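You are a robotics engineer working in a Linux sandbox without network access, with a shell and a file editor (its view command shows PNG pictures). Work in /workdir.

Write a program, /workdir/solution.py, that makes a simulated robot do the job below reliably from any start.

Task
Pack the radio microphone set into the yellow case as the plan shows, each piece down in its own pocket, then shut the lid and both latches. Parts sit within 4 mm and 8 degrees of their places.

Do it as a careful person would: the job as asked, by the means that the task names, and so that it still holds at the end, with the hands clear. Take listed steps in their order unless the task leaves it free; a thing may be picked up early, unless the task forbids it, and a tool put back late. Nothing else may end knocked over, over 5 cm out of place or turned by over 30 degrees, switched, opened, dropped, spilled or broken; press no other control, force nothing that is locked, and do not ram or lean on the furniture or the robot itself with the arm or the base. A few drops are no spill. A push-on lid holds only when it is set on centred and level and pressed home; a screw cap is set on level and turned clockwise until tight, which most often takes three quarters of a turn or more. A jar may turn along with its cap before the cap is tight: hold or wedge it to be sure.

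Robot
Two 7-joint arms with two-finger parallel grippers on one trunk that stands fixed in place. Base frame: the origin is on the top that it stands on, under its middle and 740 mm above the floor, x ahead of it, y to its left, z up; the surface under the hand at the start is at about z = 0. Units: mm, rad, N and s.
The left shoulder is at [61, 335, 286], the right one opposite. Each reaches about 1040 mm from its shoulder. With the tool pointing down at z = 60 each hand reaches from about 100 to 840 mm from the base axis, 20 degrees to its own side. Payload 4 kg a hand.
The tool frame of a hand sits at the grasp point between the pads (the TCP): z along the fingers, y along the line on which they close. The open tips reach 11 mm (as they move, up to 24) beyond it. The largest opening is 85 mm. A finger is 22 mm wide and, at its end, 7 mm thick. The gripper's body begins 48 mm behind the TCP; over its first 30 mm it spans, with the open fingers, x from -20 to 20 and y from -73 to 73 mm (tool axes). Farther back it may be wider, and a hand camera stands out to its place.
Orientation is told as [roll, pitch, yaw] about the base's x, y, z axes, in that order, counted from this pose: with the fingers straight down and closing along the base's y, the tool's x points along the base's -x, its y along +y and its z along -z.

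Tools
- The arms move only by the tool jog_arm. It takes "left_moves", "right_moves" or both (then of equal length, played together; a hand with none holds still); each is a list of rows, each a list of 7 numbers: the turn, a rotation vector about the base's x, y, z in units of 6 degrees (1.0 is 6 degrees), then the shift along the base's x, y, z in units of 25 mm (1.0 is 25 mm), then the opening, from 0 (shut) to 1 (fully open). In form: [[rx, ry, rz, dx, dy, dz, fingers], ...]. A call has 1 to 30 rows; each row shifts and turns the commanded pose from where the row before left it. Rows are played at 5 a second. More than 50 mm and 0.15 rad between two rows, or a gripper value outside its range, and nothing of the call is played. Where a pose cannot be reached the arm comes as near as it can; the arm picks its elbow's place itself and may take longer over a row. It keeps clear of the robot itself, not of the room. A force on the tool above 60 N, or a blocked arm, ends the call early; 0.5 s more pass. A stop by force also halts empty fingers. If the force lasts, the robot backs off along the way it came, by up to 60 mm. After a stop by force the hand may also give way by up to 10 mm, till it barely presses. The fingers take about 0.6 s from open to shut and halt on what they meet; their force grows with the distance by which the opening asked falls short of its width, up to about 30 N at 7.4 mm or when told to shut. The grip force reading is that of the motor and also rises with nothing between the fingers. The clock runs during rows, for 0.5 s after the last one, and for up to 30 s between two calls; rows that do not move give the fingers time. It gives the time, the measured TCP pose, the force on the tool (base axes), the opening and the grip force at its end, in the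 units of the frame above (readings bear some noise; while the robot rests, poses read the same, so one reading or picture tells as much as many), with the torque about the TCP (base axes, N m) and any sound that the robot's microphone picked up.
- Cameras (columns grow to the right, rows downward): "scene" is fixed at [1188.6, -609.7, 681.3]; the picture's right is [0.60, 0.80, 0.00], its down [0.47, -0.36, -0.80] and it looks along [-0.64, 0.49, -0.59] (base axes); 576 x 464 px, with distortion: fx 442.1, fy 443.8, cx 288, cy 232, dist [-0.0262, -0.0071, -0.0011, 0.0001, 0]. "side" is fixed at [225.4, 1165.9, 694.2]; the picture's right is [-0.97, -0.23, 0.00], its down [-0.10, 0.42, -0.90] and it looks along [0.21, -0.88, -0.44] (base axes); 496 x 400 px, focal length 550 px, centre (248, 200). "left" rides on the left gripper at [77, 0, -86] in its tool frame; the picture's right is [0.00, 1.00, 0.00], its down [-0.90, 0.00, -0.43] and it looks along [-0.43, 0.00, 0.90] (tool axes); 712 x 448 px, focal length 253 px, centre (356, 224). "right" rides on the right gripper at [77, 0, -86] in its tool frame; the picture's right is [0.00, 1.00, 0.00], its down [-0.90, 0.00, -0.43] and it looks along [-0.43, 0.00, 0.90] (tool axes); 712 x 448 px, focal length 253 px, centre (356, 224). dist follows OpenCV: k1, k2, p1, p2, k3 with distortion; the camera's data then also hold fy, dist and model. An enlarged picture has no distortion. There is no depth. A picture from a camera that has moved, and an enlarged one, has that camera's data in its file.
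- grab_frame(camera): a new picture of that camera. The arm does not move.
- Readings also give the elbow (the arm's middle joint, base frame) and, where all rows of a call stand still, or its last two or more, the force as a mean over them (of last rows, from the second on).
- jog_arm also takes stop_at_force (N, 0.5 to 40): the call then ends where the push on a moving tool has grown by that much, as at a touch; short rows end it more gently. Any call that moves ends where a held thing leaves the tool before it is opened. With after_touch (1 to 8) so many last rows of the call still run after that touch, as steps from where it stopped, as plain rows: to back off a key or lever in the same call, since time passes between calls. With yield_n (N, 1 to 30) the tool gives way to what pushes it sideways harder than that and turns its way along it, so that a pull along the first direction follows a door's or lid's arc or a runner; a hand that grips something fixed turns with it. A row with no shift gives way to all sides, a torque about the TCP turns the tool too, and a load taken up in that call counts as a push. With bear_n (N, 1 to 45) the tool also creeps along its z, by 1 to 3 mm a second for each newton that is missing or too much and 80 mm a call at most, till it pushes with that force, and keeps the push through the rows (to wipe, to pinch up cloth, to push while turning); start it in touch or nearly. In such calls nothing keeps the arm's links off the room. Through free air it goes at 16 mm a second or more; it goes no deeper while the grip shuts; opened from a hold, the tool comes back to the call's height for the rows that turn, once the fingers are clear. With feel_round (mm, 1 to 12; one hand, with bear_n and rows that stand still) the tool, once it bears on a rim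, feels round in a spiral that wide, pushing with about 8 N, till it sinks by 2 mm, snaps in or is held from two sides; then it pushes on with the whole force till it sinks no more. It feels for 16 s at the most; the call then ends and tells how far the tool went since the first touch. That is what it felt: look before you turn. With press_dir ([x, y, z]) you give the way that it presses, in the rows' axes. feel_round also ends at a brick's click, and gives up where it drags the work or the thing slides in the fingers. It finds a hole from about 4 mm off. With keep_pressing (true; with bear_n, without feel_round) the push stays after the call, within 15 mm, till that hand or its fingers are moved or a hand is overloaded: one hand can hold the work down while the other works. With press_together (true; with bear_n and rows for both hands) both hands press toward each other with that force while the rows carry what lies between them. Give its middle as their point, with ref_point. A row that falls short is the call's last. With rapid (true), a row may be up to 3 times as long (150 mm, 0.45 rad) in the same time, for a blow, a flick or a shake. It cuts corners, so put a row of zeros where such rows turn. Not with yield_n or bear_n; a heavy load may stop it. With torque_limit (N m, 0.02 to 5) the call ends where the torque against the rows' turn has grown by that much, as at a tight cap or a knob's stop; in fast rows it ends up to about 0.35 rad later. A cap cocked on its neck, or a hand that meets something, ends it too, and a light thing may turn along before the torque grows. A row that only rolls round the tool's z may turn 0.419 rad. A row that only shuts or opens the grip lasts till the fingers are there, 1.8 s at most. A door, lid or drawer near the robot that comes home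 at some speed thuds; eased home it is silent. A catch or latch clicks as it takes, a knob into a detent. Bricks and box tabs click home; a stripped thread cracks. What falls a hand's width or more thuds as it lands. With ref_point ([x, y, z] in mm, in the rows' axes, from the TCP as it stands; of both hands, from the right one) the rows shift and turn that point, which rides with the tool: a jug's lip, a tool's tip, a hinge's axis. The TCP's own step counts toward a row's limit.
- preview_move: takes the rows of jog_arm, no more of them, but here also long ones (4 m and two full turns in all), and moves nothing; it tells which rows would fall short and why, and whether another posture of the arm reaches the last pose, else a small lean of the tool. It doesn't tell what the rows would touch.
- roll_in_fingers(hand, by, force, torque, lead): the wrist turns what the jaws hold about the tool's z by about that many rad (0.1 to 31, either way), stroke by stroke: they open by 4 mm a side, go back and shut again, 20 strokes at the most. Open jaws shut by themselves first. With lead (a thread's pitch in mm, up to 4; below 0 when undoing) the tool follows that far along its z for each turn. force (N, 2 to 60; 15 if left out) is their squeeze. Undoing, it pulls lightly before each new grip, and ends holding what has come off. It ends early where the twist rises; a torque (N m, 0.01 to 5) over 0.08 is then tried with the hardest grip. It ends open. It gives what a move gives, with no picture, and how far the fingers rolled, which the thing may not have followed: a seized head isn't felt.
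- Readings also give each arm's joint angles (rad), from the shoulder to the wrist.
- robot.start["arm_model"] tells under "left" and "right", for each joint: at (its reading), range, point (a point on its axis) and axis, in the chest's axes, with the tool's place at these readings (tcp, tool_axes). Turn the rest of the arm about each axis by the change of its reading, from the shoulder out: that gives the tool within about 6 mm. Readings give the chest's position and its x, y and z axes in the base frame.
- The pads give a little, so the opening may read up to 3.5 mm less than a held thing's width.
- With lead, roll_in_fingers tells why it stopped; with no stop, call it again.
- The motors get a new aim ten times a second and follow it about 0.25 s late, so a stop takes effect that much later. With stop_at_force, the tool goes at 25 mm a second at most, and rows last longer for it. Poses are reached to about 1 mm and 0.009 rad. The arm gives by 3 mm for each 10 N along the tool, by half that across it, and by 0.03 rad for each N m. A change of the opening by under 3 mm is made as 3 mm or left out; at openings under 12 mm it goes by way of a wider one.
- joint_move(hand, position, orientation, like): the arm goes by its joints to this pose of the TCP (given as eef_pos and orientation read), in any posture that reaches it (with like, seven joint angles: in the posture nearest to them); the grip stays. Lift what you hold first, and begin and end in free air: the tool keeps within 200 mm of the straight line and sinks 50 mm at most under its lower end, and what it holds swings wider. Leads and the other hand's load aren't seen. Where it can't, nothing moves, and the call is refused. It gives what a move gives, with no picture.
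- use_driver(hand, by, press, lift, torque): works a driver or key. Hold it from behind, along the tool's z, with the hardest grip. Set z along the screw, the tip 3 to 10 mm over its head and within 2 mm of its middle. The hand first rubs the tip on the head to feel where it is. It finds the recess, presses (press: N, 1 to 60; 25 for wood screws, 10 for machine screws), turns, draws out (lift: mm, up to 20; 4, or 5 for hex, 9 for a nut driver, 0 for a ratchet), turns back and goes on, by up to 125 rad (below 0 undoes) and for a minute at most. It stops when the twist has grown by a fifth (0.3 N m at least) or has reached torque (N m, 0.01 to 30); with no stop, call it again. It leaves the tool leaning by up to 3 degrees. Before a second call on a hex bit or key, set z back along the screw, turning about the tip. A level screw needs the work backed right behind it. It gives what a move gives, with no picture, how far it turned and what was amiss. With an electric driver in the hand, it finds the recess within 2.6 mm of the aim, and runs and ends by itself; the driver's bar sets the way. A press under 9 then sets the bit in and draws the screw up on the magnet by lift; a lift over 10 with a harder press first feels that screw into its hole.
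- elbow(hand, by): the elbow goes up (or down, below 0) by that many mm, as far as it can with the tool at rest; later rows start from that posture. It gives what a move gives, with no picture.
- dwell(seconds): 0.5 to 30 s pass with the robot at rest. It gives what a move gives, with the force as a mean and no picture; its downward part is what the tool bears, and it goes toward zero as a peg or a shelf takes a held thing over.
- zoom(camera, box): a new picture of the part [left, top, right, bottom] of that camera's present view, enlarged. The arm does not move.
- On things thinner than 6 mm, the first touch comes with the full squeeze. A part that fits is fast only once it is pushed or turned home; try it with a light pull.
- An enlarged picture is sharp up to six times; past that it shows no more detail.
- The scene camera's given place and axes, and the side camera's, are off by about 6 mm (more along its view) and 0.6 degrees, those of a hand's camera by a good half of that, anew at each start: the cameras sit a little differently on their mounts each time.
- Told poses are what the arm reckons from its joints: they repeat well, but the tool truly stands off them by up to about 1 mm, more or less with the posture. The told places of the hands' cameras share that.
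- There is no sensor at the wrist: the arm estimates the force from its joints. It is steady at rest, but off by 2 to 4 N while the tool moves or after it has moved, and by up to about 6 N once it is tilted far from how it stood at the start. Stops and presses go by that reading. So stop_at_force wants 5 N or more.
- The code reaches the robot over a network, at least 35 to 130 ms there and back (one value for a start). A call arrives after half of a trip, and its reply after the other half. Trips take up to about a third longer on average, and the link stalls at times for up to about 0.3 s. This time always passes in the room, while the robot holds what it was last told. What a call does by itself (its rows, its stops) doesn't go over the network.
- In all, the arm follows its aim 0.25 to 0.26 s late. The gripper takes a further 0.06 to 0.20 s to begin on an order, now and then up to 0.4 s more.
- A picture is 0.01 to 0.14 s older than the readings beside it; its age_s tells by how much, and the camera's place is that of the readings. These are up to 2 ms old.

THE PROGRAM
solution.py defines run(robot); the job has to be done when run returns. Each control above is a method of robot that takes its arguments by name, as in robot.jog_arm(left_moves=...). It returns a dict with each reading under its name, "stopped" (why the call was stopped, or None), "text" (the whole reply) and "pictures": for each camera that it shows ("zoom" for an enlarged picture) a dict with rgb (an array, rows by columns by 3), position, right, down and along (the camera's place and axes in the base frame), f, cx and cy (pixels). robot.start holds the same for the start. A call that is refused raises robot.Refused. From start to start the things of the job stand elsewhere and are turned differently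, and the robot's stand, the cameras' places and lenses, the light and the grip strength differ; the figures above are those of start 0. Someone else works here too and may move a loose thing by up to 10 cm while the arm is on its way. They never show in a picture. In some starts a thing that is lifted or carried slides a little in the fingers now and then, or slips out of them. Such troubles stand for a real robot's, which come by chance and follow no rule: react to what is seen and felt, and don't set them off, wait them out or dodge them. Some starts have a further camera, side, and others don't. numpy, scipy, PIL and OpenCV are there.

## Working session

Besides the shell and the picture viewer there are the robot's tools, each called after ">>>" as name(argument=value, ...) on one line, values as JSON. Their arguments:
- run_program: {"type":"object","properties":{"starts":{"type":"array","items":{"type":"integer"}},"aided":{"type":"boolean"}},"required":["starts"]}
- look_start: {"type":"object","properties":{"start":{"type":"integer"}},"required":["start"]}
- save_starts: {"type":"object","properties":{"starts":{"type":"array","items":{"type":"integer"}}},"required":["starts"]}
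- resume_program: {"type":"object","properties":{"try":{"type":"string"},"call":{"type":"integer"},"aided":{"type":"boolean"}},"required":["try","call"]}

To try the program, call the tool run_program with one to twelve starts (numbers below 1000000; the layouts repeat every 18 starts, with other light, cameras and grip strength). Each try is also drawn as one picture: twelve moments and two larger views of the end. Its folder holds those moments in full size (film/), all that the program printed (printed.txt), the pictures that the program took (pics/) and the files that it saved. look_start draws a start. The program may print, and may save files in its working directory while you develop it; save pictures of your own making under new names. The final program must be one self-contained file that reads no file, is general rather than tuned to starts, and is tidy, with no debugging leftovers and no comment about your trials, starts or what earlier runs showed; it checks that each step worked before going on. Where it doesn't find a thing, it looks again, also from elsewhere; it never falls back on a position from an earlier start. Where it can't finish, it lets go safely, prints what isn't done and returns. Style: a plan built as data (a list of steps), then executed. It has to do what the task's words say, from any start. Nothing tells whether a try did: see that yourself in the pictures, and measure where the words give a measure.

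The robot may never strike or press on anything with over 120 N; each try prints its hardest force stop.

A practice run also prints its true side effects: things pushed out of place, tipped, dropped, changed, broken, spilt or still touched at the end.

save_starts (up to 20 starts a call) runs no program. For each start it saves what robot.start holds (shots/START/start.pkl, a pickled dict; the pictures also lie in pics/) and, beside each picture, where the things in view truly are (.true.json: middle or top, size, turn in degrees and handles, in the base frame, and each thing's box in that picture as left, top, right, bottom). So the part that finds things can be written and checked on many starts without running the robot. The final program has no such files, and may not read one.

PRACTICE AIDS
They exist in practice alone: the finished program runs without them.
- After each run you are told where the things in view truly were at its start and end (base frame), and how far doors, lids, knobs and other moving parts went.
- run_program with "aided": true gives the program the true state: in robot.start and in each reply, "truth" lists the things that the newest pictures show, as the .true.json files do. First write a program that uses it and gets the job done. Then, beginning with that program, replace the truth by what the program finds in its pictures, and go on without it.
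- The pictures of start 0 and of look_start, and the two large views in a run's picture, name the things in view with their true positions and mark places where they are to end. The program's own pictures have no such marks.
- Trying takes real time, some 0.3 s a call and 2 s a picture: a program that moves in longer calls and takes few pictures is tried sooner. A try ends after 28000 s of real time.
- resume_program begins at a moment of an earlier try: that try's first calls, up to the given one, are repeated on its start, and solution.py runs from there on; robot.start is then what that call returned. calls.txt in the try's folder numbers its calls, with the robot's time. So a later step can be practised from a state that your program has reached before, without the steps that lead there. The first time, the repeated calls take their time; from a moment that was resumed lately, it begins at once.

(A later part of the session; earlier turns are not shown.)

```bash
cd /workdir; sed -n 860,1270p solution.py
```

```text
    padded = np.resize(flat, (len(flat) // 256 + 1, 256, 2))
    values = cv2.remap(image, padded, None, cv2.INTER_LINEAR).reshape(-1, *image.shape[2:])
    return values[:len(flat)].reshape(*pixels.shape[:-1], *image.shape[2:])


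# Points on an edge of a thing, the edge's direction, a direction to its outer side, the channel that shows it,
# and whether that channel is higher inside (1), lower inside (-1) or either (0).
Edge = namedtuple("Edge", "points along outward channel sense")
# A thing in a picture: edges(eye) lists its edges as seen from a point in its frame, and place(change) is its
# frame in the camera's after a change of the fitted values.
Sight = namedtuple("Sight", "picture edges place blockers")
Fit = namedtuple("Fit", "change support count")


def traced(picture, edges, frame, blockers):
    """Those points of edges that are in view, with their pixels and outward normals; frame is in the camera's."""
    for edge in edges:
        seen = frame(edge.points)
        pixels = picture.pixels(seen)
        normals = unit(picture.pixels(frame(edge.points + edge.along)) - pixels)[:, ::-1] * (1, -1)
        normals *= np.sign(((picture.pixels(frame(edge.points + edge.outward)) - pixels) * normals).sum(1, keepdims=True))
        shown = (seen[:, 2] > 15) & (sample(picture.open_view(), pixels) > 0.99)
        if blockers is not None and shown.any():
            shown[shown] = ~blockers.hide(picture.camera.origin, picture.camera(seen[shown]))
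        if shown.any():
            yield edge, edge.points[shown], pixels[shown], normals[shown]


def response(picture, edge, pixels, normals, blur):
    """How well the picture shows an edge at these pixels."""
    fall = -(sample(picture.slopes(edge.channel, blur), pixels) * normals).sum(-1)
    return fall * edge.sense if edge.sense else np.abs(fall)


def lattice(*axes):
    return np.array(list(itertools.product(*axes)), float)


def shift_scores(picture, edges, frame, shifts, step, blockers=None):
    """How well a thing's edges lie on the picture's after each of some shifts that are a step apart."""
    camera = picture.camera
    blur = np.clip(0.5 * step * picture.scale(frame.origin), 1, 8).round()
    total, count = np.zeros(len(shifts)), 0
    local = camera.inverse() @ frame
    for edge, points, _, normals in traced(picture, edges(frame.local(camera.origin)), local, blockers):
        pixels = picture.pixels(np.float32(local(points)) + np.float32(shifts @ camera.axes)[:, None])
        total += np.tanh(np.maximum(response(picture, edge, pixels, np.float32(normals), blur), 0)).sum(1)
        count += len(points)
    return total / (count + 8)


def search(pictures, edges, frames, reach, step, blockers=None, rise=0.0):
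    """(score, frame), best first, for the shift of each frame that best lays a thing's edges on those of the pictures."""
    level = np.arange(-reach, reach + 1e-6, step)
    shifts, found = lattice(level, level, np.arange(-rise, rise + 1e-6, step)), []
    for frame in frames:
        scores = np.mean([shift_scores(picture, edges, frame, shifts, step, blockers) for picture in pictures], axis=0)
        found.append((scores.max(), frame.shifted(shifts[np.argmax(scores)])))
    return sorted(found, key=lambda pair: -pair[0])


def locate(pictures, marks, around, reach, swing=np.pi, step=8.0):
    """(score, frame) of the level placement around a frame at which the pictures best show (hues, points, weight) marks."""
    margin = int(max(np.linalg.norm(points[:, :2], axis=1).max() for _, points, _ in marks) / step) + 1
    count = int(reach / step)
    axis = step * np.arange(-count - margin, count + margin + 1)
    x, y = np.meshgrid(axis + around.origin[0], axis + around.origin[1], indexing="ij")
    yaws = around.yaw + np.arange(-swing, swing, 0.05)
    side = 2 * count + 1
    scores = np.zeros((len(yaws), side, side), np.float32)
    for hues, points, weight in marks:
        layers = [np.dstack([cv2.GaussianBlur(sum(map(p.channel, hues)), (0, 0), 1), np.ones_like(p.open_view())]) * p.open_view()[..., None]
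                  for p in pictures]
        for height in np.unique(points[:, 2]):
            level = np.dstack([x, y, np.full_like(x, height)])
            total = sum(sample(layer, picture.project(level)) for picture, layer in zip(pictures, layers))
            plan = total[..., 0] / np.maximum(total[..., 1], 1) * weight / len(points)
            for score, yaw in zip(scores, yaws):
                for i, j, _ in np.round(points[points[:, 2] == height] @ turn(yaw=yaw).T / step).astype(int) + margin:
                    score += plan[i:i + side, j:j + side]
    k, i, j = np.unravel_index(np.argmax(scores), scores.shape)
    return scores[k, i, j], Frame.flat(x[i + margin, 0], y[0, j + margin], yaws[k])


def edge_offsets(picture, edge, pixels, normals, reach):
    """How far along its normal each point finds its edge, and how clearly."""
    steps = np.arange(-reach - 1.5, reach + 1.51, 0.5)
    line = pixels[:, None] + steps[:, None] * normals[:, None]
    sideways = 1.5 * normals[:, None, ::-1] * (1, -1)
    strength = sum(response(picture, edge, line + side * sideways, normals[:, None], 0.7) for side in (-1, 0, 1)) / 3
    peaks = (strength >= np.roll(strength, 1, 1)) & (strength > np.roll(strength, -1, 1)) & (np.abs(steps) <= reach)
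    merit = np.where(peaks, np.sqrt(np.maximum(strength, 0)) * np.exp(-0.5 * (steps / reach) ** 2), 0)
    best, rows = np.argmax(merit, axis=1), np.arange(len(pixels))
    clear = np.where(merit[rows, best] > 0, np.clip(strength[rows, best], 0, 1), 0)
    colours = sum(sample(picture.colours(), line + side * sideways) for side in (-1, 0, 1))
    strength = np.linalg.norm(np.gradient(colours, axis=1), axis=2)
    best = np.clip(np.argmax(strength * (np.abs(steps - steps[best, None]) <= 2), axis=1), 1, len(steps) - 2)
    before, peak, after = (strength[rows, best + i] for i in (-1, 0, 1))
    between_steps = np.clip(0.5 * (after - before) / np.maximum(2 * peak - before - after, 1e-6), -1, 1)
    return steps[best] + 0.5 * between_steps, clear


def fit(sights, spread, reaches=(3.0, 2.0, 1.2, 1.0)):
    """The change, with the given prior spread, that lays edges on their pictures; reaches are in mm."""
    spread = np.array(spread, float)
    change, support, count = np.zeros(len(spread)), 0.0, 0
    for reach in reaches:
        slopes, offsets, weights, tolerances = [], [], [], []
        for picture, edges, place, blockers in sights:
            frame = place(change)
            nudged = [place(change + 1e-3 * step) for step in np.diag(spread)]
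            for edge, points, pixels, normals in traced(picture, edges(frame.inverse().origin), frame, blockers):
                scale = picture.focal[0] / np.median(frame(points)[:, 2])
                width = max(reach * scale, 2.5)
                offset, clear = edge_offsets(picture, edge, pixels, normals, width)
                slopes.append(np.array([((picture.pixels(other(points)) - pixels) * normals).sum(1) * 1e3 for other in nudged]).T)
                offsets.append(offset)
                weights.append(np.where(clear > 0.2, clear, 0))
                tolerances.append(np.full(len(points), max(0.3 * width, 0.9)))
        if not slopes:
            return Fit(change, 0.0, 0)
        slopes, offsets, weights, tolerances = map(np.concatenate, (slopes, offsets, weights, tolerances))
        trust = min(1.0, 40 * len(sights) / len(offsets))
        step = np.zeros(len(spread))
        for _ in range(6):
            left = (offsets - slopes @ step) / tolerances
            weighted = slopes * (trust * weights / tolerances ** 2 / (1 + left ** 2) ** 1.5)[:, None]
            step = np.linalg.solve(weighted.T @ slopes + np.eye(len(spread)), weighted.T @ offsets - change / spread)
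        change = change + step * spread
        count = len(offsets)
        support = np.mean((weights > 0) & (np.abs(offsets - slopes @ step) < 2 * tolerances))
    return Fit(change, support, count)


def nudge(change):
    """A small motion from three shifts and a rotation vector."""
    return Frame(change[:3], spin(change[3:]))


def refine(picture, edges, frame, spread, blockers=None, **options):
    """A thing's frame fitted to one picture, and the fit; spread is about its own axes (shifts, then turns)."""
    local = picture.camera.inverse() @ frame
    found = fit([Sight(picture, edges, lambda change: local @ nudge(change), blockers)], np.maximum(spread, 1e-6), **options)
    return frame @ nudge(found.change), found


# ---------------------------------------------------------------- how the things look

def loop_edge(corners, channel, sense, spacing=3.0, trim=1.2):
    """Points along a closed convex loop, clear of the corners of its longer sides."""
    corners = np.array(corners, float)
    points, along = [], []
    for a, b in zip(corners, np.roll(corners, -1, axis=0)):
        length = np.linalg.norm(b - a)
        if length > 1:
            count = max(int((length - 2 * trim) / spacing), 1)
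            points.append(a + np.outer(trim + (np.arange(count) + 0.5) / count * (length - 2 * trim), (b - a) / length))
            along.append(np.tile((b - a) / length, (count, 1)))
    points = np.concatenate(points)
    return Edge(points, np.concatenate(along), unit(points - corners.mean(0)), channel, sense)


def only(edge, keep, **changes):
    return edge._replace(points=edge.points[keep], along=edge.along[keep], outward=edge.outward[keep], **changes)


def silhouette(vertices, eye, channel, sense, spacing=3.0):
    """The outline of a convex body."""
    seen = rod("", eye, vertices.mean(0), 1).frame.axes.T @ (vertices - eye).T
    hull = cv2.convexHull((1000 * seen[:2] / np.maximum(seen[2], 1)).T.astype(np.float32).copy(), returnPoints=False)
    return loop_edge(vertices[hull.ravel()], channel, sense, spacing)


def bevelled(half, bevel):
    return np.array([np.multiply(signs, half - bevel * (np.arange(3) != axis))
                     for signs in itertools.product((-1, 1), repeat=3) for axis in range(3)])


def lathed(profile):
    """Vertices of a body of revolution from (z, radius) pairs."""
    return np.concatenate([circle(0, 0, z, radius) for z, radius in profile])


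WINDSHIELD_SHAPE = lathed([(-30, 18.9), (-27, 21), (11, 21), (21.8, 18), (28.3, 10.6), (30, 0.5)])
TIN_SHAPE = lathed([(-26, 20.5), (18, 21), (26, 21)])
MIC_BODY = lathed([(-82.3, MIC_RADIUS), (49, MIC_RADIUS)])[:, [2, 0, 1]]
MIC_TAIL = lathed([(-101, MIC_RADIUS), (-82.3, MIC_RADIUS)])[:, [2, 0, 1]]
MIC_HEAD = lathed([(61, 20), (84, 20), (93.5, 17), (99.5, 10), (101, 0.5)])[:, [2, 0, 1]]
MIC_RING = np.concatenate([circle(0, 0, x, 24, 6) for x in (49, 61)])[:, [2, 0, 1]]


def mic_edges(kind, eye):
    body = silhouette(MIC_BODY, eye, kind.tint, 1)
    clear = ~Solids([rod("", (49, 0, 0), (61, 0, 0), 21)]).hide(eye, body.points, spare=0.5)
    edges = [only(body, clear & (np.abs(body.along[:, 0]) > 0.9))]
    for x, side in ((-82.3, -1), (49, 1)):
        rim = loop_edge(circle(0, 0, x, MIC_RADIUS)[:, [2, 0, 1]], kind.tint, 1)
        facing = (unit(eye - rim.points) * rim.outward).sum(1) > 0.25
        if side < 0 or eye[0] < 47:
            edges.append(only(rim._replace(outward=np.tile([side, 0.0, 0.0], (len(rim.points), 1))), facing))
    if eye[0] > 51:
        ring = loop_edge(MIC_RING[:6], kind.tint, -1, spacing=2.0)
        reach = (ring.points - eye) * ((ring.points[:, 2:] - 12) / (eye[2] - ring.points[:, 2:])) + ring.points
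        edges.append(only(ring, (ring.points[:, 2] > 12) & (np.abs(reach[:, 1]) < 9)))
    ring, tail, head = (silhouette(shape, eye, "light", sense, 2.0) for shape, sense in ((MIC_RING, -1), (MIC_TAIL, -1), (MIC_HEAD, 0)))
    return edges + [only(ring, np.abs(ring.points[:, 1]) > 19), only(tail, tail.points[:, 0] < -85), only(head, head.points[:, 0] > 86)]


def piece_edges(kind):
    """A function that lists a piece's edges as seen from a point in its frame."""
    half = np.array(kind.size) / 2

    def edges(eye):
        if kind.form == "mic":
            return mic_edges(kind, eye)
        if kind is WINDSHIELD:
            return [silhouette(WINDSHIELD_SHAPE, eye, kind.tint, 1)]
        if kind is TIN:
            body = silhouette(TIN_SHAPE, eye, kind.tint, 1)
            out = [only(body, body.points[:, 2] < 12), loop_edge(circle(0, 0, half[2], 20.3), "light", 0)]
        elif kind.tint == "pale":
            out = [silhouette(bevelled(half, kind.bevel), eye, "light", 0)]
        else:
            out = [silhouette(bevelled(half, kind.bevel), eye, kind.tint, 1)]
        if unit(eye - half * UP)[2] > 0.3:
            if kind.label:
                label = oblong(0, 0, half[2] + 0.2, *kind.label)
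                channel, sense = ("light", 1) if kind in (TIN, RECEIVER) else (kind.tint, -1)
                out.append(loop_edge(label, channel, sense, 7.0 if kind is RECEIVER else 3.0))
            if kind is RECEIVER:
                out += [loop_edge(circle(x, 0, half[2] + 0.5, 6, 14), "gold", 1) for x in (-54, 54)]
        return out

    return edges


def pocket_rims(pocket):
    """The upper edge of a pocket, in the case frame."""
    kind, frame = pocket.kinds[0], Frame.flat(pocket.x, pocket.y, pocket.yaw, FOAM_TOP)
    if kind.form == "round":
        return [loop_edge(frame(circle(0, 0, 0, kind.size[0] / 2 + 1.5, 32)), "light", 0)]
    if kind.form == "box":
        return [loop_edge(frame(oblong(0, 0, 0, kind.size[0] + 3, kind.size[1] + 3)), "light", 0, 4.0, 2.5)]
    rims = [loop_edge(frame(oblong(x, 0, 0, length, width)), "light", 0, 5.0, 2.5) for x, length, width in ((-27, 152, 33), (76, 54, 51))]
    return [only(rim, np.abs(frame.local(rim.points)[:, 0] - 49) > 1) for rim in rims]


def joined(edges):
    return Edge(*(np.concatenate([edge[i] for edge in edges]) for i in range(3)), edges[0].channel, edges[0].sense)


def steepness(edge, eye):
    """Above 0 where the inner face of a wall that hangs from an edge shows."""
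    inward = np.cross(edge.along, UP)
    inward *= -np.sign((inward * edge.outward).sum(1, keepdims=True))
    return ((eye - edge.points) * inward).sum(1) / np.maximum(eye[2] - edge.points[:, 2], 1)


def open_case_edges(empty):
    """A function that lists the edges of the open case's tray with these pockets empty."""
    rims = joined([rim for pocket in empty for rim in pocket_rims(pocket)]) if empty else None
    foot = loop_edge(oblong(0, 0, FOAM_TOP, 314.6, 234.8), "yellow", -1, 5.0, 6)
    crown = loop_edge(oblong(0, 0, RIM - 1, 317, 236.5), "yellow", -1, 5.0, 6)

    def edges(eye):
        out = [only(foot, steepness(foot, eye) > -0.045), only(crown, steepness(crown, eye) < -0.05)]
        if rims:
            slope = steepness(rims, eye)
            out += [only(rims, slope > 0.12, sense=-1), only(rims, slope < -0.02, sense=1)]
        return out

    return edges


def shut_case_edges(eye):
    """The outline of the shut case, but for where its latches, ledge, tab and hinges stand out."""
    outline = silhouette(bevelled(np.array([165, 125, 55.0]), 3.0) + 55 * UP, eye, "yellow", 1, 6.0)
    fittings = Solids([block("", Frame(), (-130, -134, 0), (130, -126, 82)), block("", Frame(), (-42, -158, 80), (42, -120, 98)),
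                       block("", Frame(), (-135, 126, 45), (135, 136, 78))])
    x, y, z = outline.points.T
    return [only(outline, ~fittings.hide(eye, eye + 3 * (outline.points - eye)) & ((y > -115) | (np.abs(x) > 135) | (z > 100)))]


def latch_edges(eye):
    """The outer end of a latch's finger tab and the inner end of its hook, in its own frame."""
    tab = silhouette(bevelled(np.array([15, 8, 2.2]), 0.8) + (0, -20.5, 57), eye, "light", 0, 2.0)
    hook = silhouette(bevelled(np.array([18, 8, 2.2]), 0.8) + (0, -3.5, 59.5), eye, "light", 0, 2.0)
    return [only(tab, tab.points[:, 1] < -15), only(hook, hook.points[:, 1] > -9)]


def case_marks():
    """The open case: a yellow rim on tray and lid, and none inside them or round the tray."""
    def ring(length, width, z):
        return loop_edge(oblong(0, 0, z, length, width), None, 0, 30.0).points

    lid = lid_frame(LID_OPEN)
    crest = lid([(x, -250, z) for x in np.linspace(-150, 150, 7) for z in (6, 40)])
    return [(["yellow"], ring(323, 243, RIM), 1.0), (["yellow"], crest.round(), 0.3),
            (["yellow"], ring(275, 195, RIM), -0.7), (["yellow"], ring(375, 295, 0), -0.3)]


def patch(pocket):
    """Points on the plan's drawing of a piece, clear of its print."""
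    length, width = (120, 26) if pocket.kinds[0].form == "mic" else np.multiply(pocket.kinds[0].size[:2], 0.85)
    points = [(x * length / 2 - 22 * (pocket.kinds[0].form == "mic"), y * 0.8 * width / 2, 0) for x in (-0.7, 0, 0.7) for y in (-1, 1)]
    return on_sheet(Frame.flat(pocket.x, pocket.y, pocket.yaw)(points))


def board_marks():
    """The plan: coloured patches on a dark ground."""
    def patches(tint):
        return np.concatenate([patch(pocket) for pocket in POCKETS if pocket.kinds[0].tint in tint]).round()

    ground = on_sheet([(x, y, 0) for x in np.linspace(-135, 135, 7) for y in (-57, 0, 44)]).round()
    return [(["red", "blue"], patches(("red", "blue")), 0.5), (["orange"], patches(("orange",)), 0.3),
            (["green"], patches(("green",)), 0.2), (list(HUES), ground, -0.5)]


def sheet_edges(_):
    """The plan's yellow frame and coloured bars."""
    return [loop_edge(on_sheet(oblong(0, 0, 0, 314, 234)), "yellow", -1, 10.0, 10),
            *(loop_edge(on_sheet(circle(pocket.x, pocket.y, 0, 21.5, 16)), "orange", 1) for pocket in POCKETS if WINDSHIELD in pocket.kinds)]


# ---------------------------------------------------------------- finding things in pictures

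Match = namedtuple("Match", "score frame shown")
SURE, LIKELY, FAINT = 0.5, 0.35, 0.3    # scores of a match: believed, worth a closer look, and enough where it is expected
BEYOND_DOUBT = 0.62                     # the score of a match that needs no second try, however the piece lies
LEGIBLE = 0.45                          # the score of a print that is believed


def hints(picture, tint, known=()):
    """Points over the table where the picture shows, outside known solids, a patch that could be a piece; bright ones first."""
    light, view = picture.channel("light"), picture.open_view().copy()
    for solid in known:
        corners = picture.camera.local(solid.frame(lattice(*np.outer(solid.half + 2, (-1, 1)))))
        if corners[:, 2].min() > 10:
            cv2.fillConvexPoly(view, cv2.convexHull(picture.pixels(corners).astype(np.int32)), 0)
    if tint == "pale":
        grey = picture.colours().min(2) > 0.7 * picture.colours().max(2)
        masks = [grey & (light > level) for level in np.arange(0, -1.2, -0.08)]
    else:
        masks = [picture.channel(tint) > 0.35]
    points = []
    for mask in masks:
        mask = cv2.morphologyEx((mask * view).astype(np.uint8), cv2.MORPH_CLOSE, np.ones((3, 3), np.uint8))
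        count, labels, stats, centres = cv2.connectedComponentsWithStats(mask)
        for index in range(1, count):
            point = picture.on_level(centres[index], 55 if tint == "pale" else 30)[0]
            scale, (width, height, area) = picture.scale(point), stats[index, 2:]
            if area < max(130 * scale ** 2, 14, 0.2 * width * height) or max(width, height) > 220 * scale:
                continue
            if tint == "pale":
                gap = cv2.distanceTransform((labels != index).astype(np.uint8), cv2.DIST_L2, 3)
                if np.median(light[gap == 0]) - np.percentile(light[(gap > 2) & (gap < 4 + 18 * scale)], 88) < 0.1:
                    continue
            if unit(picture.camera.origin - point)[2] > 0.45 and all(np.linalg.norm(point - other) > 14 for other in points):
                points.append(point)
    return points


def judge(picture, edges, frame, blockers):
    """How well the picture shows a thing at a frame, and what share of its edges is in view."""
    listed = edges(frame.local(picture.camera.origin))
    count = sum(len(points) for _, points, _, _ in traced(picture, listed, picture.camera.inverse() @ frame, blockers))
    return Match(search([picture], edges, [frame], 0, 1.0, blockers)[0][0], frame, count / sum(len(edge.points) for edge in listed))


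def settle(pictures, kind, frame, blockers, spread=(4, 4, 0, 0, 0, 0.12)):
    """A piece's frame fitted to pictures; spread is along and about the base's axes."""
    edges = piece_edges(kind)

    def moved(change):
        return Frame(frame.origin + change[:3], spin(change[3:]) @ frame.axes)

    def sight(picture):
        camera = picture.camera.inverse()
        return Sight(picture, edges, lambda change: camera @ moved(change), blockers)

    found = moved(fit([sight(picture) for picture in pictures], np.maximum(spread, 1e-6)).change)
    scores, _, shown = zip(*(judge(picture, edges, found, blockers) for picture in pictures))
    return Match(np.mean(scores), found, np.mean(shown))


def standing(kind, point, yaw):
    return Frame.flat(*point[:2], yaw) @ rests(kind)[0][0]


def match(picture, kind, near, reach, blockers):
    """The best match for a piece of this kind that stands on the table near a point."""
    def best(frames, reach):
        found = search([picture], piece_edges(kind), frames, reach, max(3.0, reach / 6, 2 / picture.scale(near)), blockers)
        return max((settle([picture], kind, frame, blockers) for _, frame in found[:4]), key=lambda option: option.score)

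    span = 360 if kind.form == "mic" else 180 if kind.text else 1
    first = best([standing(kind, near, yaw) for yaw in np.radians(np.arange(0, span, min(12.0, 800 / kind.size[0])))], reach)
    if kind.form != "mic":
        return first
    # a microphone's body also fits when it is slid along or turned end for end
    slid = [standing(kind, first.frame((x, 0, 0)), first.frame.yaw + yaw)
            for x in range(-60, 61, 4) for yaw in np.radians([0, 176, 180, 184])]
    return max(first, best(slid, 3), key=lambda option: option.score)


def match_fallen(pictures, kind, near, known, movable):
    """The best match, in pictures from several sides, for a piece that lies near a point in whatever way."""
    edges, blockers, skin = piece_edges(kind), Solids(known), Piece(kind, Frame()).skin()
    to_floor = (POCKET_FLOOR - FOAM_TOP) * UP
    firm = Solids(solid._replace(frame=solid.frame.shifted(to_floor)) if solid.name == "foam" else solid
                  for solid in known if solid.name not in movable)
```

```bash
cd /workdir; sed -n 1270,1700p solution.py
```

```text
                  for solid in known if solid.name not in movable)
    dice = np.random.default_rng(0)

    def merit(score, frame, tolerance):
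        """A score, less for sinking into things that it cannot have pushed aside."""
        return score + 0.04 * min(firm.clearance(frame(skin[:, :3])[None], skin[:, 3])[0] + tolerance, 0)

    attitudes = [turn(yaw=yaw) @ rest.axes for rest, _ in rests(kind) for yaw in np.radians(range(0, 360, 12))]
    attitudes += list(Rotation.random(300 if kind.form == "round" else 900, 0).as_matrix())
    frames = [Frame(near, axes) for axes in attitudes]
    for step, reach in ((7, 28), (4, 12), (2.5, 5)):
        found = sorted(search(pictures, edges, frames, reach, step, blockers, reach), key=lambda pair: -merit(*pair, step + 2))
        frames = [Frame(frame.origin, spin(dice.normal(0, size * step, 3)) @ frame.axes) for _, frame in found[:30] for size in np.linspace(0, 0.025, 8)]
    options = [settle(pictures, kind, frame, blockers, (3, 3, 3, 0.08, 0.08, 0.08)) for _, frame in found[:10]]
    return max((option._replace(score=merit(option.score, option.frame, 4)) for option in options), key=lambda option: option.score)


def ink(image):
    """The print in a picture of a label, cropped and at a standard size, with mean 0 and norm 1."""
    rows, columns = (np.flatnonzero(np.sort(image, axis=axis).take(-2, axis=axis) > 0.45 * image.max()) for axis in (1, 0))
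    if min(len(rows), len(columns)) < 4:
        return np.zeros((16, 64))
    image = cv2.resize(image[rows[0]:rows[-1] + 1, columns[0]:columns[-1] + 1], (64, 16), interpolation=cv2.INTER_AREA)
    image = cv2.GaussianBlur(image, (0, 0), 1.3)
    return (image - image.mean()) / max(np.linalg.norm(image - image.mean()), 1e-6)


def read_label(picture, kind, frame):
    """How well a piece's print matches as the frame stands, and turned half round."""
    length, width = np.subtract(kind.label or (58, 20), 2.5)
    x, y = np.meshgrid(np.arange(-length / 2, length / 2, 0.25), np.arange(width / 2, -width / 2, -0.25))
    face = sample(picture.colours(), picture.project(frame(np.dstack([x, y, np.full_like(x, kind.size[2] / 2)])))).max(2)
    seen = ink(np.maximum(np.percentile(face, 75) - face, 0))
    sheet = Image.new("L", (400, 80))
    ImageDraw.Draw(sheet).text((10, 5), kind.text, 255, ImageFont.load_default(48), stroke_width=1)
    printed = ink(np.asarray(sheet, np.float32))
    return (seen * printed).sum(), (seen[::-1, ::-1] * printed).sum()


def oriented(pictures, kind, frame):
    """Of the frames that give a piece the same outline, the one that its print, or the lack of it, tells."""
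    def legibility(option):
        facing = [picture for picture in pictures if unit(option.local(picture.camera.origin))[2] > 0.35]
        return max((read_label(picture, kind, option)[0] for picture in facing), default=LEGIBLE)

    if kind.form == "mic":
        return Frame(frame.origin, turn(pitch=-np.arcsin(frame.axes[2, 0]), yaw=frame.yaw))
    if not kind.text:
        return frame
    twins = lattice([0], range(0, 360, 6)) if kind.form == "round" else lattice([0, 180], [0, 180])
    return max((frame @ Frame(axes=turn(roll, 0, yaw)) for roll, yaw in np.radians(twins)), key=legibility)


def see_held(picture, kind, grasp):
    """How a piece lies in the fingers, as a match in the tool's frame; it may have slid or swung from where it was gripped."""
    edges, camera, tool, gripped = piece_edges(kind), picture.camera.inverse(), picture.tool, grasp.frame.inverse()
    down = unit(-tool.axes[2] * (1, 0, 1))
    axes = np.c_[np.cross((0, 1, 0), down), (0, 1, 0), down]
    squash = min(picture.opening / grasp.width, 1) if kind is WINDSHIELD else 1
    pivot = np.array([0, 0, tip_reach(picture.opening) - 8])

    def fitted(slide, swing):
        def moved(change):
            return nudge(np.r_[pivot + axes @ (change[:3] + slide * UP), change[3:6] + (0, swing, 0)]) @ gripped.shifted(-pivot)

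        def seen(change):
            return tool @ Frame(axes=np.diag([1, squash + change[6], 1])) @ moved(change)

        sight = Sight(picture, edges, lambda change: camera @ seen(change), None)
        change = fit([sight], (1.3, 0.8, 2.5, 0.008, 0.015, 0.008, 0.06)).change
        found = judge(picture, edges, seen(change), None)._replace(frame=moved(change))
        return found.score - 0.012 * np.linalg.norm(found.frame.origin - gripped.origin) - 0.1 * bool(swing), found

    options = [fitted(slide, 0) for slide in range(0, 21, 5)]
    if kind is not WINDSHIELD and max(found.score for _, found in options) < SURE:
        options += [fitted(slide, swing) for slide in (0, 6, 12) for swing in np.radians(range(-50, 51, 4))]
    return max(options, key=lambda option: option[0])[1]


def match_plan(picture, around, reach):
    """The best match for the plan's board: by its colours, and by how much of its drawing then fits."""
    score, board = locate([picture], board_marks(), around, reach)
    board, found = refine(picture, sheet_edges, board, (10, 10, 0, 0, 0, 0.05), reaches=(12, 8, 5, 3))
    return Match(min(score, 0.8 * found.support), board, 1.0)


def latch_angle(picture, case, x):
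    """(score, angle) at which a picture best shows a latch: by its outline, with none of the case's yellow inside."""
    shifts, top = np.outer(np.arange(-4, 5), case.axes[:, 0]), lattice((-10, 0, 10), range(-24, 3, 2), [60])

    def score(frame):
        return shift_scores(picture, latch_edges, frame, shifts, 1.5).max() - sample(picture.channel("yellow"), picture.project(frame(top))).mean()

    return max((score(case @ latch_frame(x, angle)), angle) for angle in np.radians(range(-3, 74)))


def calibrate(case, pictures):
    """The case's frame, each camera's true seat and the fit, from each hand's pictures of the empty case."""
    edges = open_case_edges(POCKETS)
    spread, sights = [8, 8, 0.03] + [3, 3, 4, 0.005, 0.005, 0.005] * len(pictures), []

    def sight(picture, mount, stray):
        def place(change):
            camera = picture.told.shifted(change[stray:stray + 3]) @ nudge(change[mount:mount + 6])
            return camera.inverse() @ case @ Frame.flat(*change[:3])
        return Sight(picture, edges, place, None)

    for index, own in enumerate(pictures):
        for picture in own:
            sights.append(sight(picture, 3 + 6 * index, len(spread)))
            spread += [0.5, 0.5, 0.5]
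    found = fit(sights, spread, (10, 7, 5, 3, 2, 1.2, 1))
    mounts = [nudge(found.change[3 + 6 * index:9 + 6 * index]) for index in range(len(pictures))]
    return case @ Frame.flat(*found.change[:3]), mounts, found


# ---------------------------------------------------------------- the hands

ROW_SHIFT, ROW_TURN, MOST_ROWS = 46.0, 0.14, 30
TOUCH = 8.0     # the growth of force that counts as a touch


class Setback(Exception):
    """Something did not go as it should; the step can be tried anew."""


def attempt(name, action, *arguments):
    """Whether an action went through; tells of the setback if not."""
    try:
        action(*arguments)
    except Setback as setback:
        print(f"{name}: {setback}")
        return False
    return True


def eased(a, b, stride):
    """Poses from a to b, one for each row, that start and end slowly."""
    turned = Rotation.from_euler("xyz", [a[3:], (a[3:] + b[3:]) / 2])
    swing = max(np.linalg.norm(b[3:] - a[3:]), 2 * (turned[1] * turned[0].inv()).magnitude())
    count = int(np.ceil(max(1.5 * np.linalg.norm(b[:3] - a[:3]) / stride, 1.7 * swing / ROW_TURN, 1)))
    share = np.arange(1, count + 1) / count
    return a + np.outer(share ** 2 * (3 - 2 * share), b - a)


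class Hand:
    """One arm with its gripper and camera; aim is the commanded pose, pose the measured one."""

    def __init__(self, robot, side):
        self.robot, self.side = robot, side
        self.arm = Arm(side, robot.start)
        self.aim = np.zeros(6)
        self.read(robot.start)
        self.aim, self.grip, self.mount = self.pose, FULL_OPENING, Frame()
        self.load = self.grasp = self.held = None   # the piece in the fingers, how it was taken, and its frame in the tool's
        self.first_picture = self.picture(robot.start["pictures"][side])
        self.lens = self.tool.inverse() @ self.first_picture.told
        self.field = cv2.erode(self.first_picture.open_view(), np.ones((31, 31), np.uint8))
        self.park = np.r_[self.arm.shoulder + (200, 270 * np.sign(self.arm.shoulder[1]), 100), 0, 0, 0]
        self.park[5] = wrap(self.arm.bearing(self.park) + np.pi)
        self.parked = self.arm.solids(self.arm.posture(self.park), FULL_OPENING)

    @property
    def idle(self):
        return np.linalg.norm(self.aim[:3] - self.park[:3]) < 15

    def read(self, reply):
        side = self.side
        self.tool = Frame.of_tool(np.r_[reply[f"{side}_eef_pos"], reply[f"{side}_orientation"]])
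        self.pose = self.tool.tool_pose(self.aim[5])
        self.joints = np.array(reply[f"{side}_joint angles"])
        self.opening, self.squeeze = reply[f"{side}_opening"], reply[f"{side}_gripper_force"]
        self.force = np.array(reply[f"{side}_contact_force"])
        self.stopped, self.heard = reply.get("stopped"), str(reply.get("heard"))

    def moves(self, poses):
        """The rows that lead from the aim through poses."""
        path = np.r_[self.aim[None], poses]
        turns = Rotation.from_euler("xyz", path[:, 3:])
        rows = np.c_[(turns[1:] * turns[:-1].inv()).as_rotvec() / np.radians(6), np.diff(path[:, :3], axis=0) / 25,
                     np.full(len(poses), self.grip / FULL_OPENING)]
        return {f"{self.side}_moves": rows.tolist()}

    def can(self, poses):
        """Whether the robot itself sees no hindrance along legs through poses; True if the way is too long to ask about."""
        try:
            return "fall short" not in self.robot.preview_move(**self.moves(between([self.aim, *poses], 1000, 0.7)[1:]))["text"]
        except self.robot.Refused:
            return True

    def play(self, poses, **options):
        """Runs one row for each pose; False if the robot stopped on the way."""
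        for first in range(0, len(poses), MOST_ROWS):
            part = np.array(poses[first:first + MOST_ROWS])
            reply = self.robot.jog_arm(**self.moves(part), **options)
            self.aim = part[-1]
            self.read(reply)
            if self.stopped:
                self.aim = self.pose
                return False
        return True

    def near(self, pose):
        """The pose with the yaw that lies nearest to the hand's."""
        return np.r_[pose[:5], self.aim[5] + wrap(pose[5] - self.aim[5])]

    def off(self, pose):
        """How far the tool stands from a pose, counting a turn as it shows 100 mm away."""
        return np.linalg.norm((self.pose - pose) * (1, 1, 1, 100, 100, 100))

    def rest(self):
        """Lets the arm come to rest."""
        self.read(self.robot.dwell(seconds=0.5))

    def go(self, *poses, stride=ROW_SHIFT):
        """Moves through free air along straight legs, and comes to rest."""
        legs = [eased(a, b, stride) for a, b in zip((self.aim, *poses), poses) if np.abs(b - a).max() > 1e-6]
        if legs and not self.play(np.concatenate(legs)):
            raise Setback(f"the {self.side} hand was stopped ({self.stopped})")
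        self.rest()
        short, self.aim = self.off(self.aim), self.pose
        if short > 5:
            raise Setback(f"the {self.side} hand fell short")

    def back_off(self, pose):
        """Moves away from what the hand touched; its aim may have sunk under the load, and the parting may stop it."""
        for _ in range(3):
            self.play(eased(self.aim, pose, 25))
            self.rest()
            self.aim = self.pose
            if self.off(pose) < 5:
                return
        raise Setback(f"the {self.side} hand cannot back off")

    def feel(self, pose, stride=5.0):
        """Moves slowly toward a pose till the hand touches something; gives how far short it ended."""
        if self.play(between([self.aim, pose], stride)[1:], stop_at_force=TOUCH):
            self.rest()
        return np.linalg.norm(self.pose[:3] - pose[:3])

    def bear(self, force, **options):
        """Pushes down on what the hand touches."""
        self.play([self.aim] * 5, bear_n=force, press_dir=[0, 0, -1], **options)
        self.aim = self.pose

    def fingers(self, opening):
        self.grip = float(np.clip(opening, 0, FULL_OPENING))
        self.play([self.aim])
        self.rest()

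    def jump(self, pose):
        """Goes to a pose by the joints, into the posture with the elbow on top; False if it cannot."""
        like = self.arm.posture(pose)
        try:
            reply = self.robot.joint_move(hand=self.side, position=pose[:3].tolist(), orientation=wrap(pose[3:]).tolist(),
                                          like=like.tolist())
        except self.robot.Refused:
            return False
        self.aim = pose
        self.read(reply)
        self.aim = self.pose
        return self.off(pose) < 10 and np.abs(self.joints - like).max() < 0.8

    def eye(self, pose):
        return Frame.of_tool(pose) @ self.lens @ self.mount

    def picture(self, shot):
        return Picture(shot, self.mount, self.tool, self.opening)

    def look(self, centre=None, radius=0.0):
        """A new picture; given a ball, one that is enlarged to show it."""
        wide = self.first_picture
        if centre is not None:
            corners = np.array(list(itertools.product((-1, 1), repeat=3))) * (radius, radius, 0.4 * radius)
            pixels = wide.pixels(self.eye(self.pose).local(centre) + corners)
            half = wide.size / 2 * np.clip((np.ptp(pixels, axis=0) / wide.size).max(), 1 / 6, 1)
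            if half[0] < 0.4 * wide.size[0]:
                middle = np.clip((pixels.min(0) + pixels.max(0)) / 2, half, wide.size - half)
                box = np.r_[middle - half, middle + half].tolist()
                return self.picture(self.robot.zoom(camera=self.side, box=box)["pictures"]["zoom"])
        return self.picture(self.robot.grab_frame(camera=self.side)["pictures"][self.side])

    def shares(self, pose, points, facing, near, blockers):
        """How well (0 to 1) the camera shows each point from a pose; it shows best from within near."""
        eye = self.eye(pose)
        seen = eye.local(points)
        shares = (seen[:, 2] > 60) * sample(self.field, self.first_picture.pixels(seen))
        shares *= np.clip(near / np.linalg.norm(seen, axis=1), 0, 1) ** 2 * np.clip((unit(eye.origin - points) @ facing - 0.5) / 0.3, 0, 1)
        shares[shares > 0] *= ~blockers.hide(eye.origin, points[shares > 0])
        return shares


# ---------------------------------------------------------------- getting about and looking round

SAFE_HEIGHT = 400.0     # above the open lid and the plan
HIGH_UP = (SAFE_HEIGHT - 15, SAFE_HEIGHT + 30)
AHEAD = Frame((400, 0, 0))  # the middle of what the hands reach
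BEHIND = -40.0          # no hand goes farther back than this to look
SEARCH_RADIUS = 720.0   # how far from the case pieces are looked for
FALL_REACH = 250.0      # how far from where it was last seen a piece may lie fallen


class Workplace:
    """The two hands and what they have seen. One hand works while the other is parked."""

    def __init__(self, robot):
        self.robot = robot
        self.hands = [Hand(robot, side) for side in ("left", "right")]
        self.scene = Scene()
        self.wanted = {pocket: pocket.kinds[0] for pocket in POCKETS}
        self.spots = []     # places on the table where pieces have stood
        self.lost = []      # where pieces were last seen that are now missing
        self.unrest = 0     # the setbacks since a piece last went in; they vary the choice of grasp and place
        self.dice = np.random.default_rng(1)

    def other(self, hand):
        return self.hands[hand is self.hands[0]]

    def solids(self, hand, without=None):
        other = self.other(hand)
        return self.scene.solids(without) + other.arm.solids(other.joints, other.opening)

    def blockers(self, hand, without=None):
        """What can hide something from a hand's camera; its load has a margin, lest its outline pass for an edge behind it."""
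        load = Piece(hand.load.kind, hand.tool @ hand.held).solids() if hand.load else []
        return Solids(self.solids(hand, without or hand.load) + hand.arm.solids(hand.joints, hand.opening)[:3]
                      + [solid._replace(half=solid.half + 3) for solid in load])

    def travel(self, hand, goal):
        """Takes a hand, with what it holds, to a pose by a clear route."""
        load = hand.load
        spheres = load_spheres(load, hand.held, hand.opening) if load else hand_spheres(max(hand.opening, hand.grip))
        route = Space(hand.arm, self.solids(hand, load)).route(hand.joints, hand.aim, goal, spheres, bool(load), approved=hand.can)
        if route is None:
            raise Setback(f"the {hand.side} hand has no clear way")
        hand.go(*route.poses, stride=34.0 if load else ROW_SHIFT)

    def swing_out(self, hand):
        """Raises a hand above everything, and brings its arm by the joints to where it parks."""
        reach = hand.aim[:2] - hand.arm.shoulder[:2]
        high = np.r_[hand.arm.shoulder[:2] + reach * min(1, 440 / np.linalg.norm(reach)), SAFE_HEIGHT + 50, hand.aim[3:]]
        for goal in (np.r_[hand.aim[:2], max(hand.aim[2], SAFE_HEIGHT - 20), hand.aim[3:]], high):
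            hand.play(eased(hand.aim, goal, ROW_SHIFT))
            hand.aim = hand.pose
        if hand.pose[2] < SAFE_HEIGHT - 30 or not hand.jump(shifted(hand.park, 60 * UP)):
            raise Setback(f"the {hand.side} arm cannot take up its working posture")
        hand.go(np.r_[hand.park[:5], hand.aim[5]])

    def raise_hands(self):
        for hand in self.hands:
            if not hand.idle:
                self.swing_out(hand)

    def park(self, hand):
        """Takes a hand out of the way, and its arm back into the posture with the elbow on top."""
        if not hand.idle and not attempt("park a hand", self.travel, hand, hand.park):
            hand.feel(shifted(hand.aim, np.clip(hand.aim[2] - 300, -100, 0) * hand.tool.axes[:, 2]))
            hand.aim = hand.pose
            if not attempt("park a hand", self.travel, hand, hand.park):
                self.swing_out(hand)
        if np.abs(hand.joints - hand.arm.posture(hand.park)).max() > 0.4:
            hand.jump(hand.park)

    def withdraw(self):
        for hand in self.hands:
            self.park(hand)

    def cleared(self, hand, poses):
        """Parks the other hand; whether this one can then go through some poses."""
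        self.park(self.other(hand))
        return hand.can(poses)

    def visit(self, points, worth, heights, near, hands=None, facing=UP, suits=lambda pose: True):
        """Takes a hand to where it best sees these points; gives the hand and how well it sees each."""
        options = []
        for hand in hands or self.hands:
            solids = self.scene.solids() + self.other(hand).parked
            space, blockers = Space(hand.arm, solids), Solids([*solids, hand.arm.base])
            count = 700
            aims = points[self.dice.choice(len(points), count, p=worth / worth.sum())]
            height = self.dice.uniform(*heights, count)
            poses = np.c_[aims[:, :2] + facing[:2] * height[:, None] + self.dice.normal(0, 0.4, (count, 2)) * height[:, None], height,
                          np.zeros(count), self.dice.uniform(-0.45, 0.5, count), self.dice.uniform(-np.pi, np.pi, count)]
            links, stretch = space.arm_gaps(poses)
            handy = (links > 25) & (stretch > 260) & (stretch < 700) & (poses[:, 0] > BEHIND)
            poses = poses[handy & np.array([suits(pose) for pose in poses])][:130]
            for pose in poses[space.gaps(poses, hand_spheres(FULL_OPENING)) > 35] if len(poses) else []:
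                shares = hand.shares(pose, points, facing, near, blockers)
                gain = shares @ worth / (1 + np.linalg.norm(pose[:3] - hand.aim[:3]) / 3000)
                options.append((gain, hand, pose, shares, space))
        for gain, hand, pose, shares, space in sorted(options, key=lambda option: -option[0])[:15]:
            route = gain > 0 and space.route(hand.joints, hand.aim, pose, hand_spheres(FULL_OPENING), detours=25 * bool(self.scene.board))
            if route and self.cleared(hand, route.poses):
                hand.grip = FULL_OPENING
                hand.go(*route.poses)
                return hand, shares
        raise Setback("no hand gets a view of the place")

    def empty_pockets(self):
        return [pocket for pocket in POCKETS if all(piece.pocket is not pocket for piece in self.scene.pieces)]

    def packed(self):
        return [piece for piece in self.scene.pieces if piece.pocket]

    def loose(self):
        return [piece for piece in self.scene.pieces if not piece.pocket]

    def missing(self):
        """The kinds of piece that are neither packed nor seen on the table."""
        kinds = list(THE_SET)
        for piece in self.scene.pieces:
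            kinds.remove(piece.kind)
        return kinds

    def lose(self, piece):
        """Forgets where a piece is, so that it is looked for anew."""
        self.scene.pieces.remove(piece)
        self.lost.append(piece.frame.origin)

    def see_case(self, hand, picture, reach):
        """Fits the open case to a picture; False if it does not show within that reach of where it was."""
        case = self.scene.case
        frame, found = refine(picture, open_case_edges(self.empty_pockets()), case.frame, (reach / 2, reach / 2, 0.7, 0.003, 0.003, reach / 300),
                              self.blockers(hand), reaches=np.geomspace(reach, 1, 4))
        if found.support < 0.5 - 4 / max(found.count, 1):
            return False
        case.frame = Frame.flat(*frame.origin[:2], frame.yaw)
        return True

    def hunt_case(self, hand, picture, reach, swing):
        """Finds the open case in a picture though it has been shifted and turned; False if it does not show."""
```

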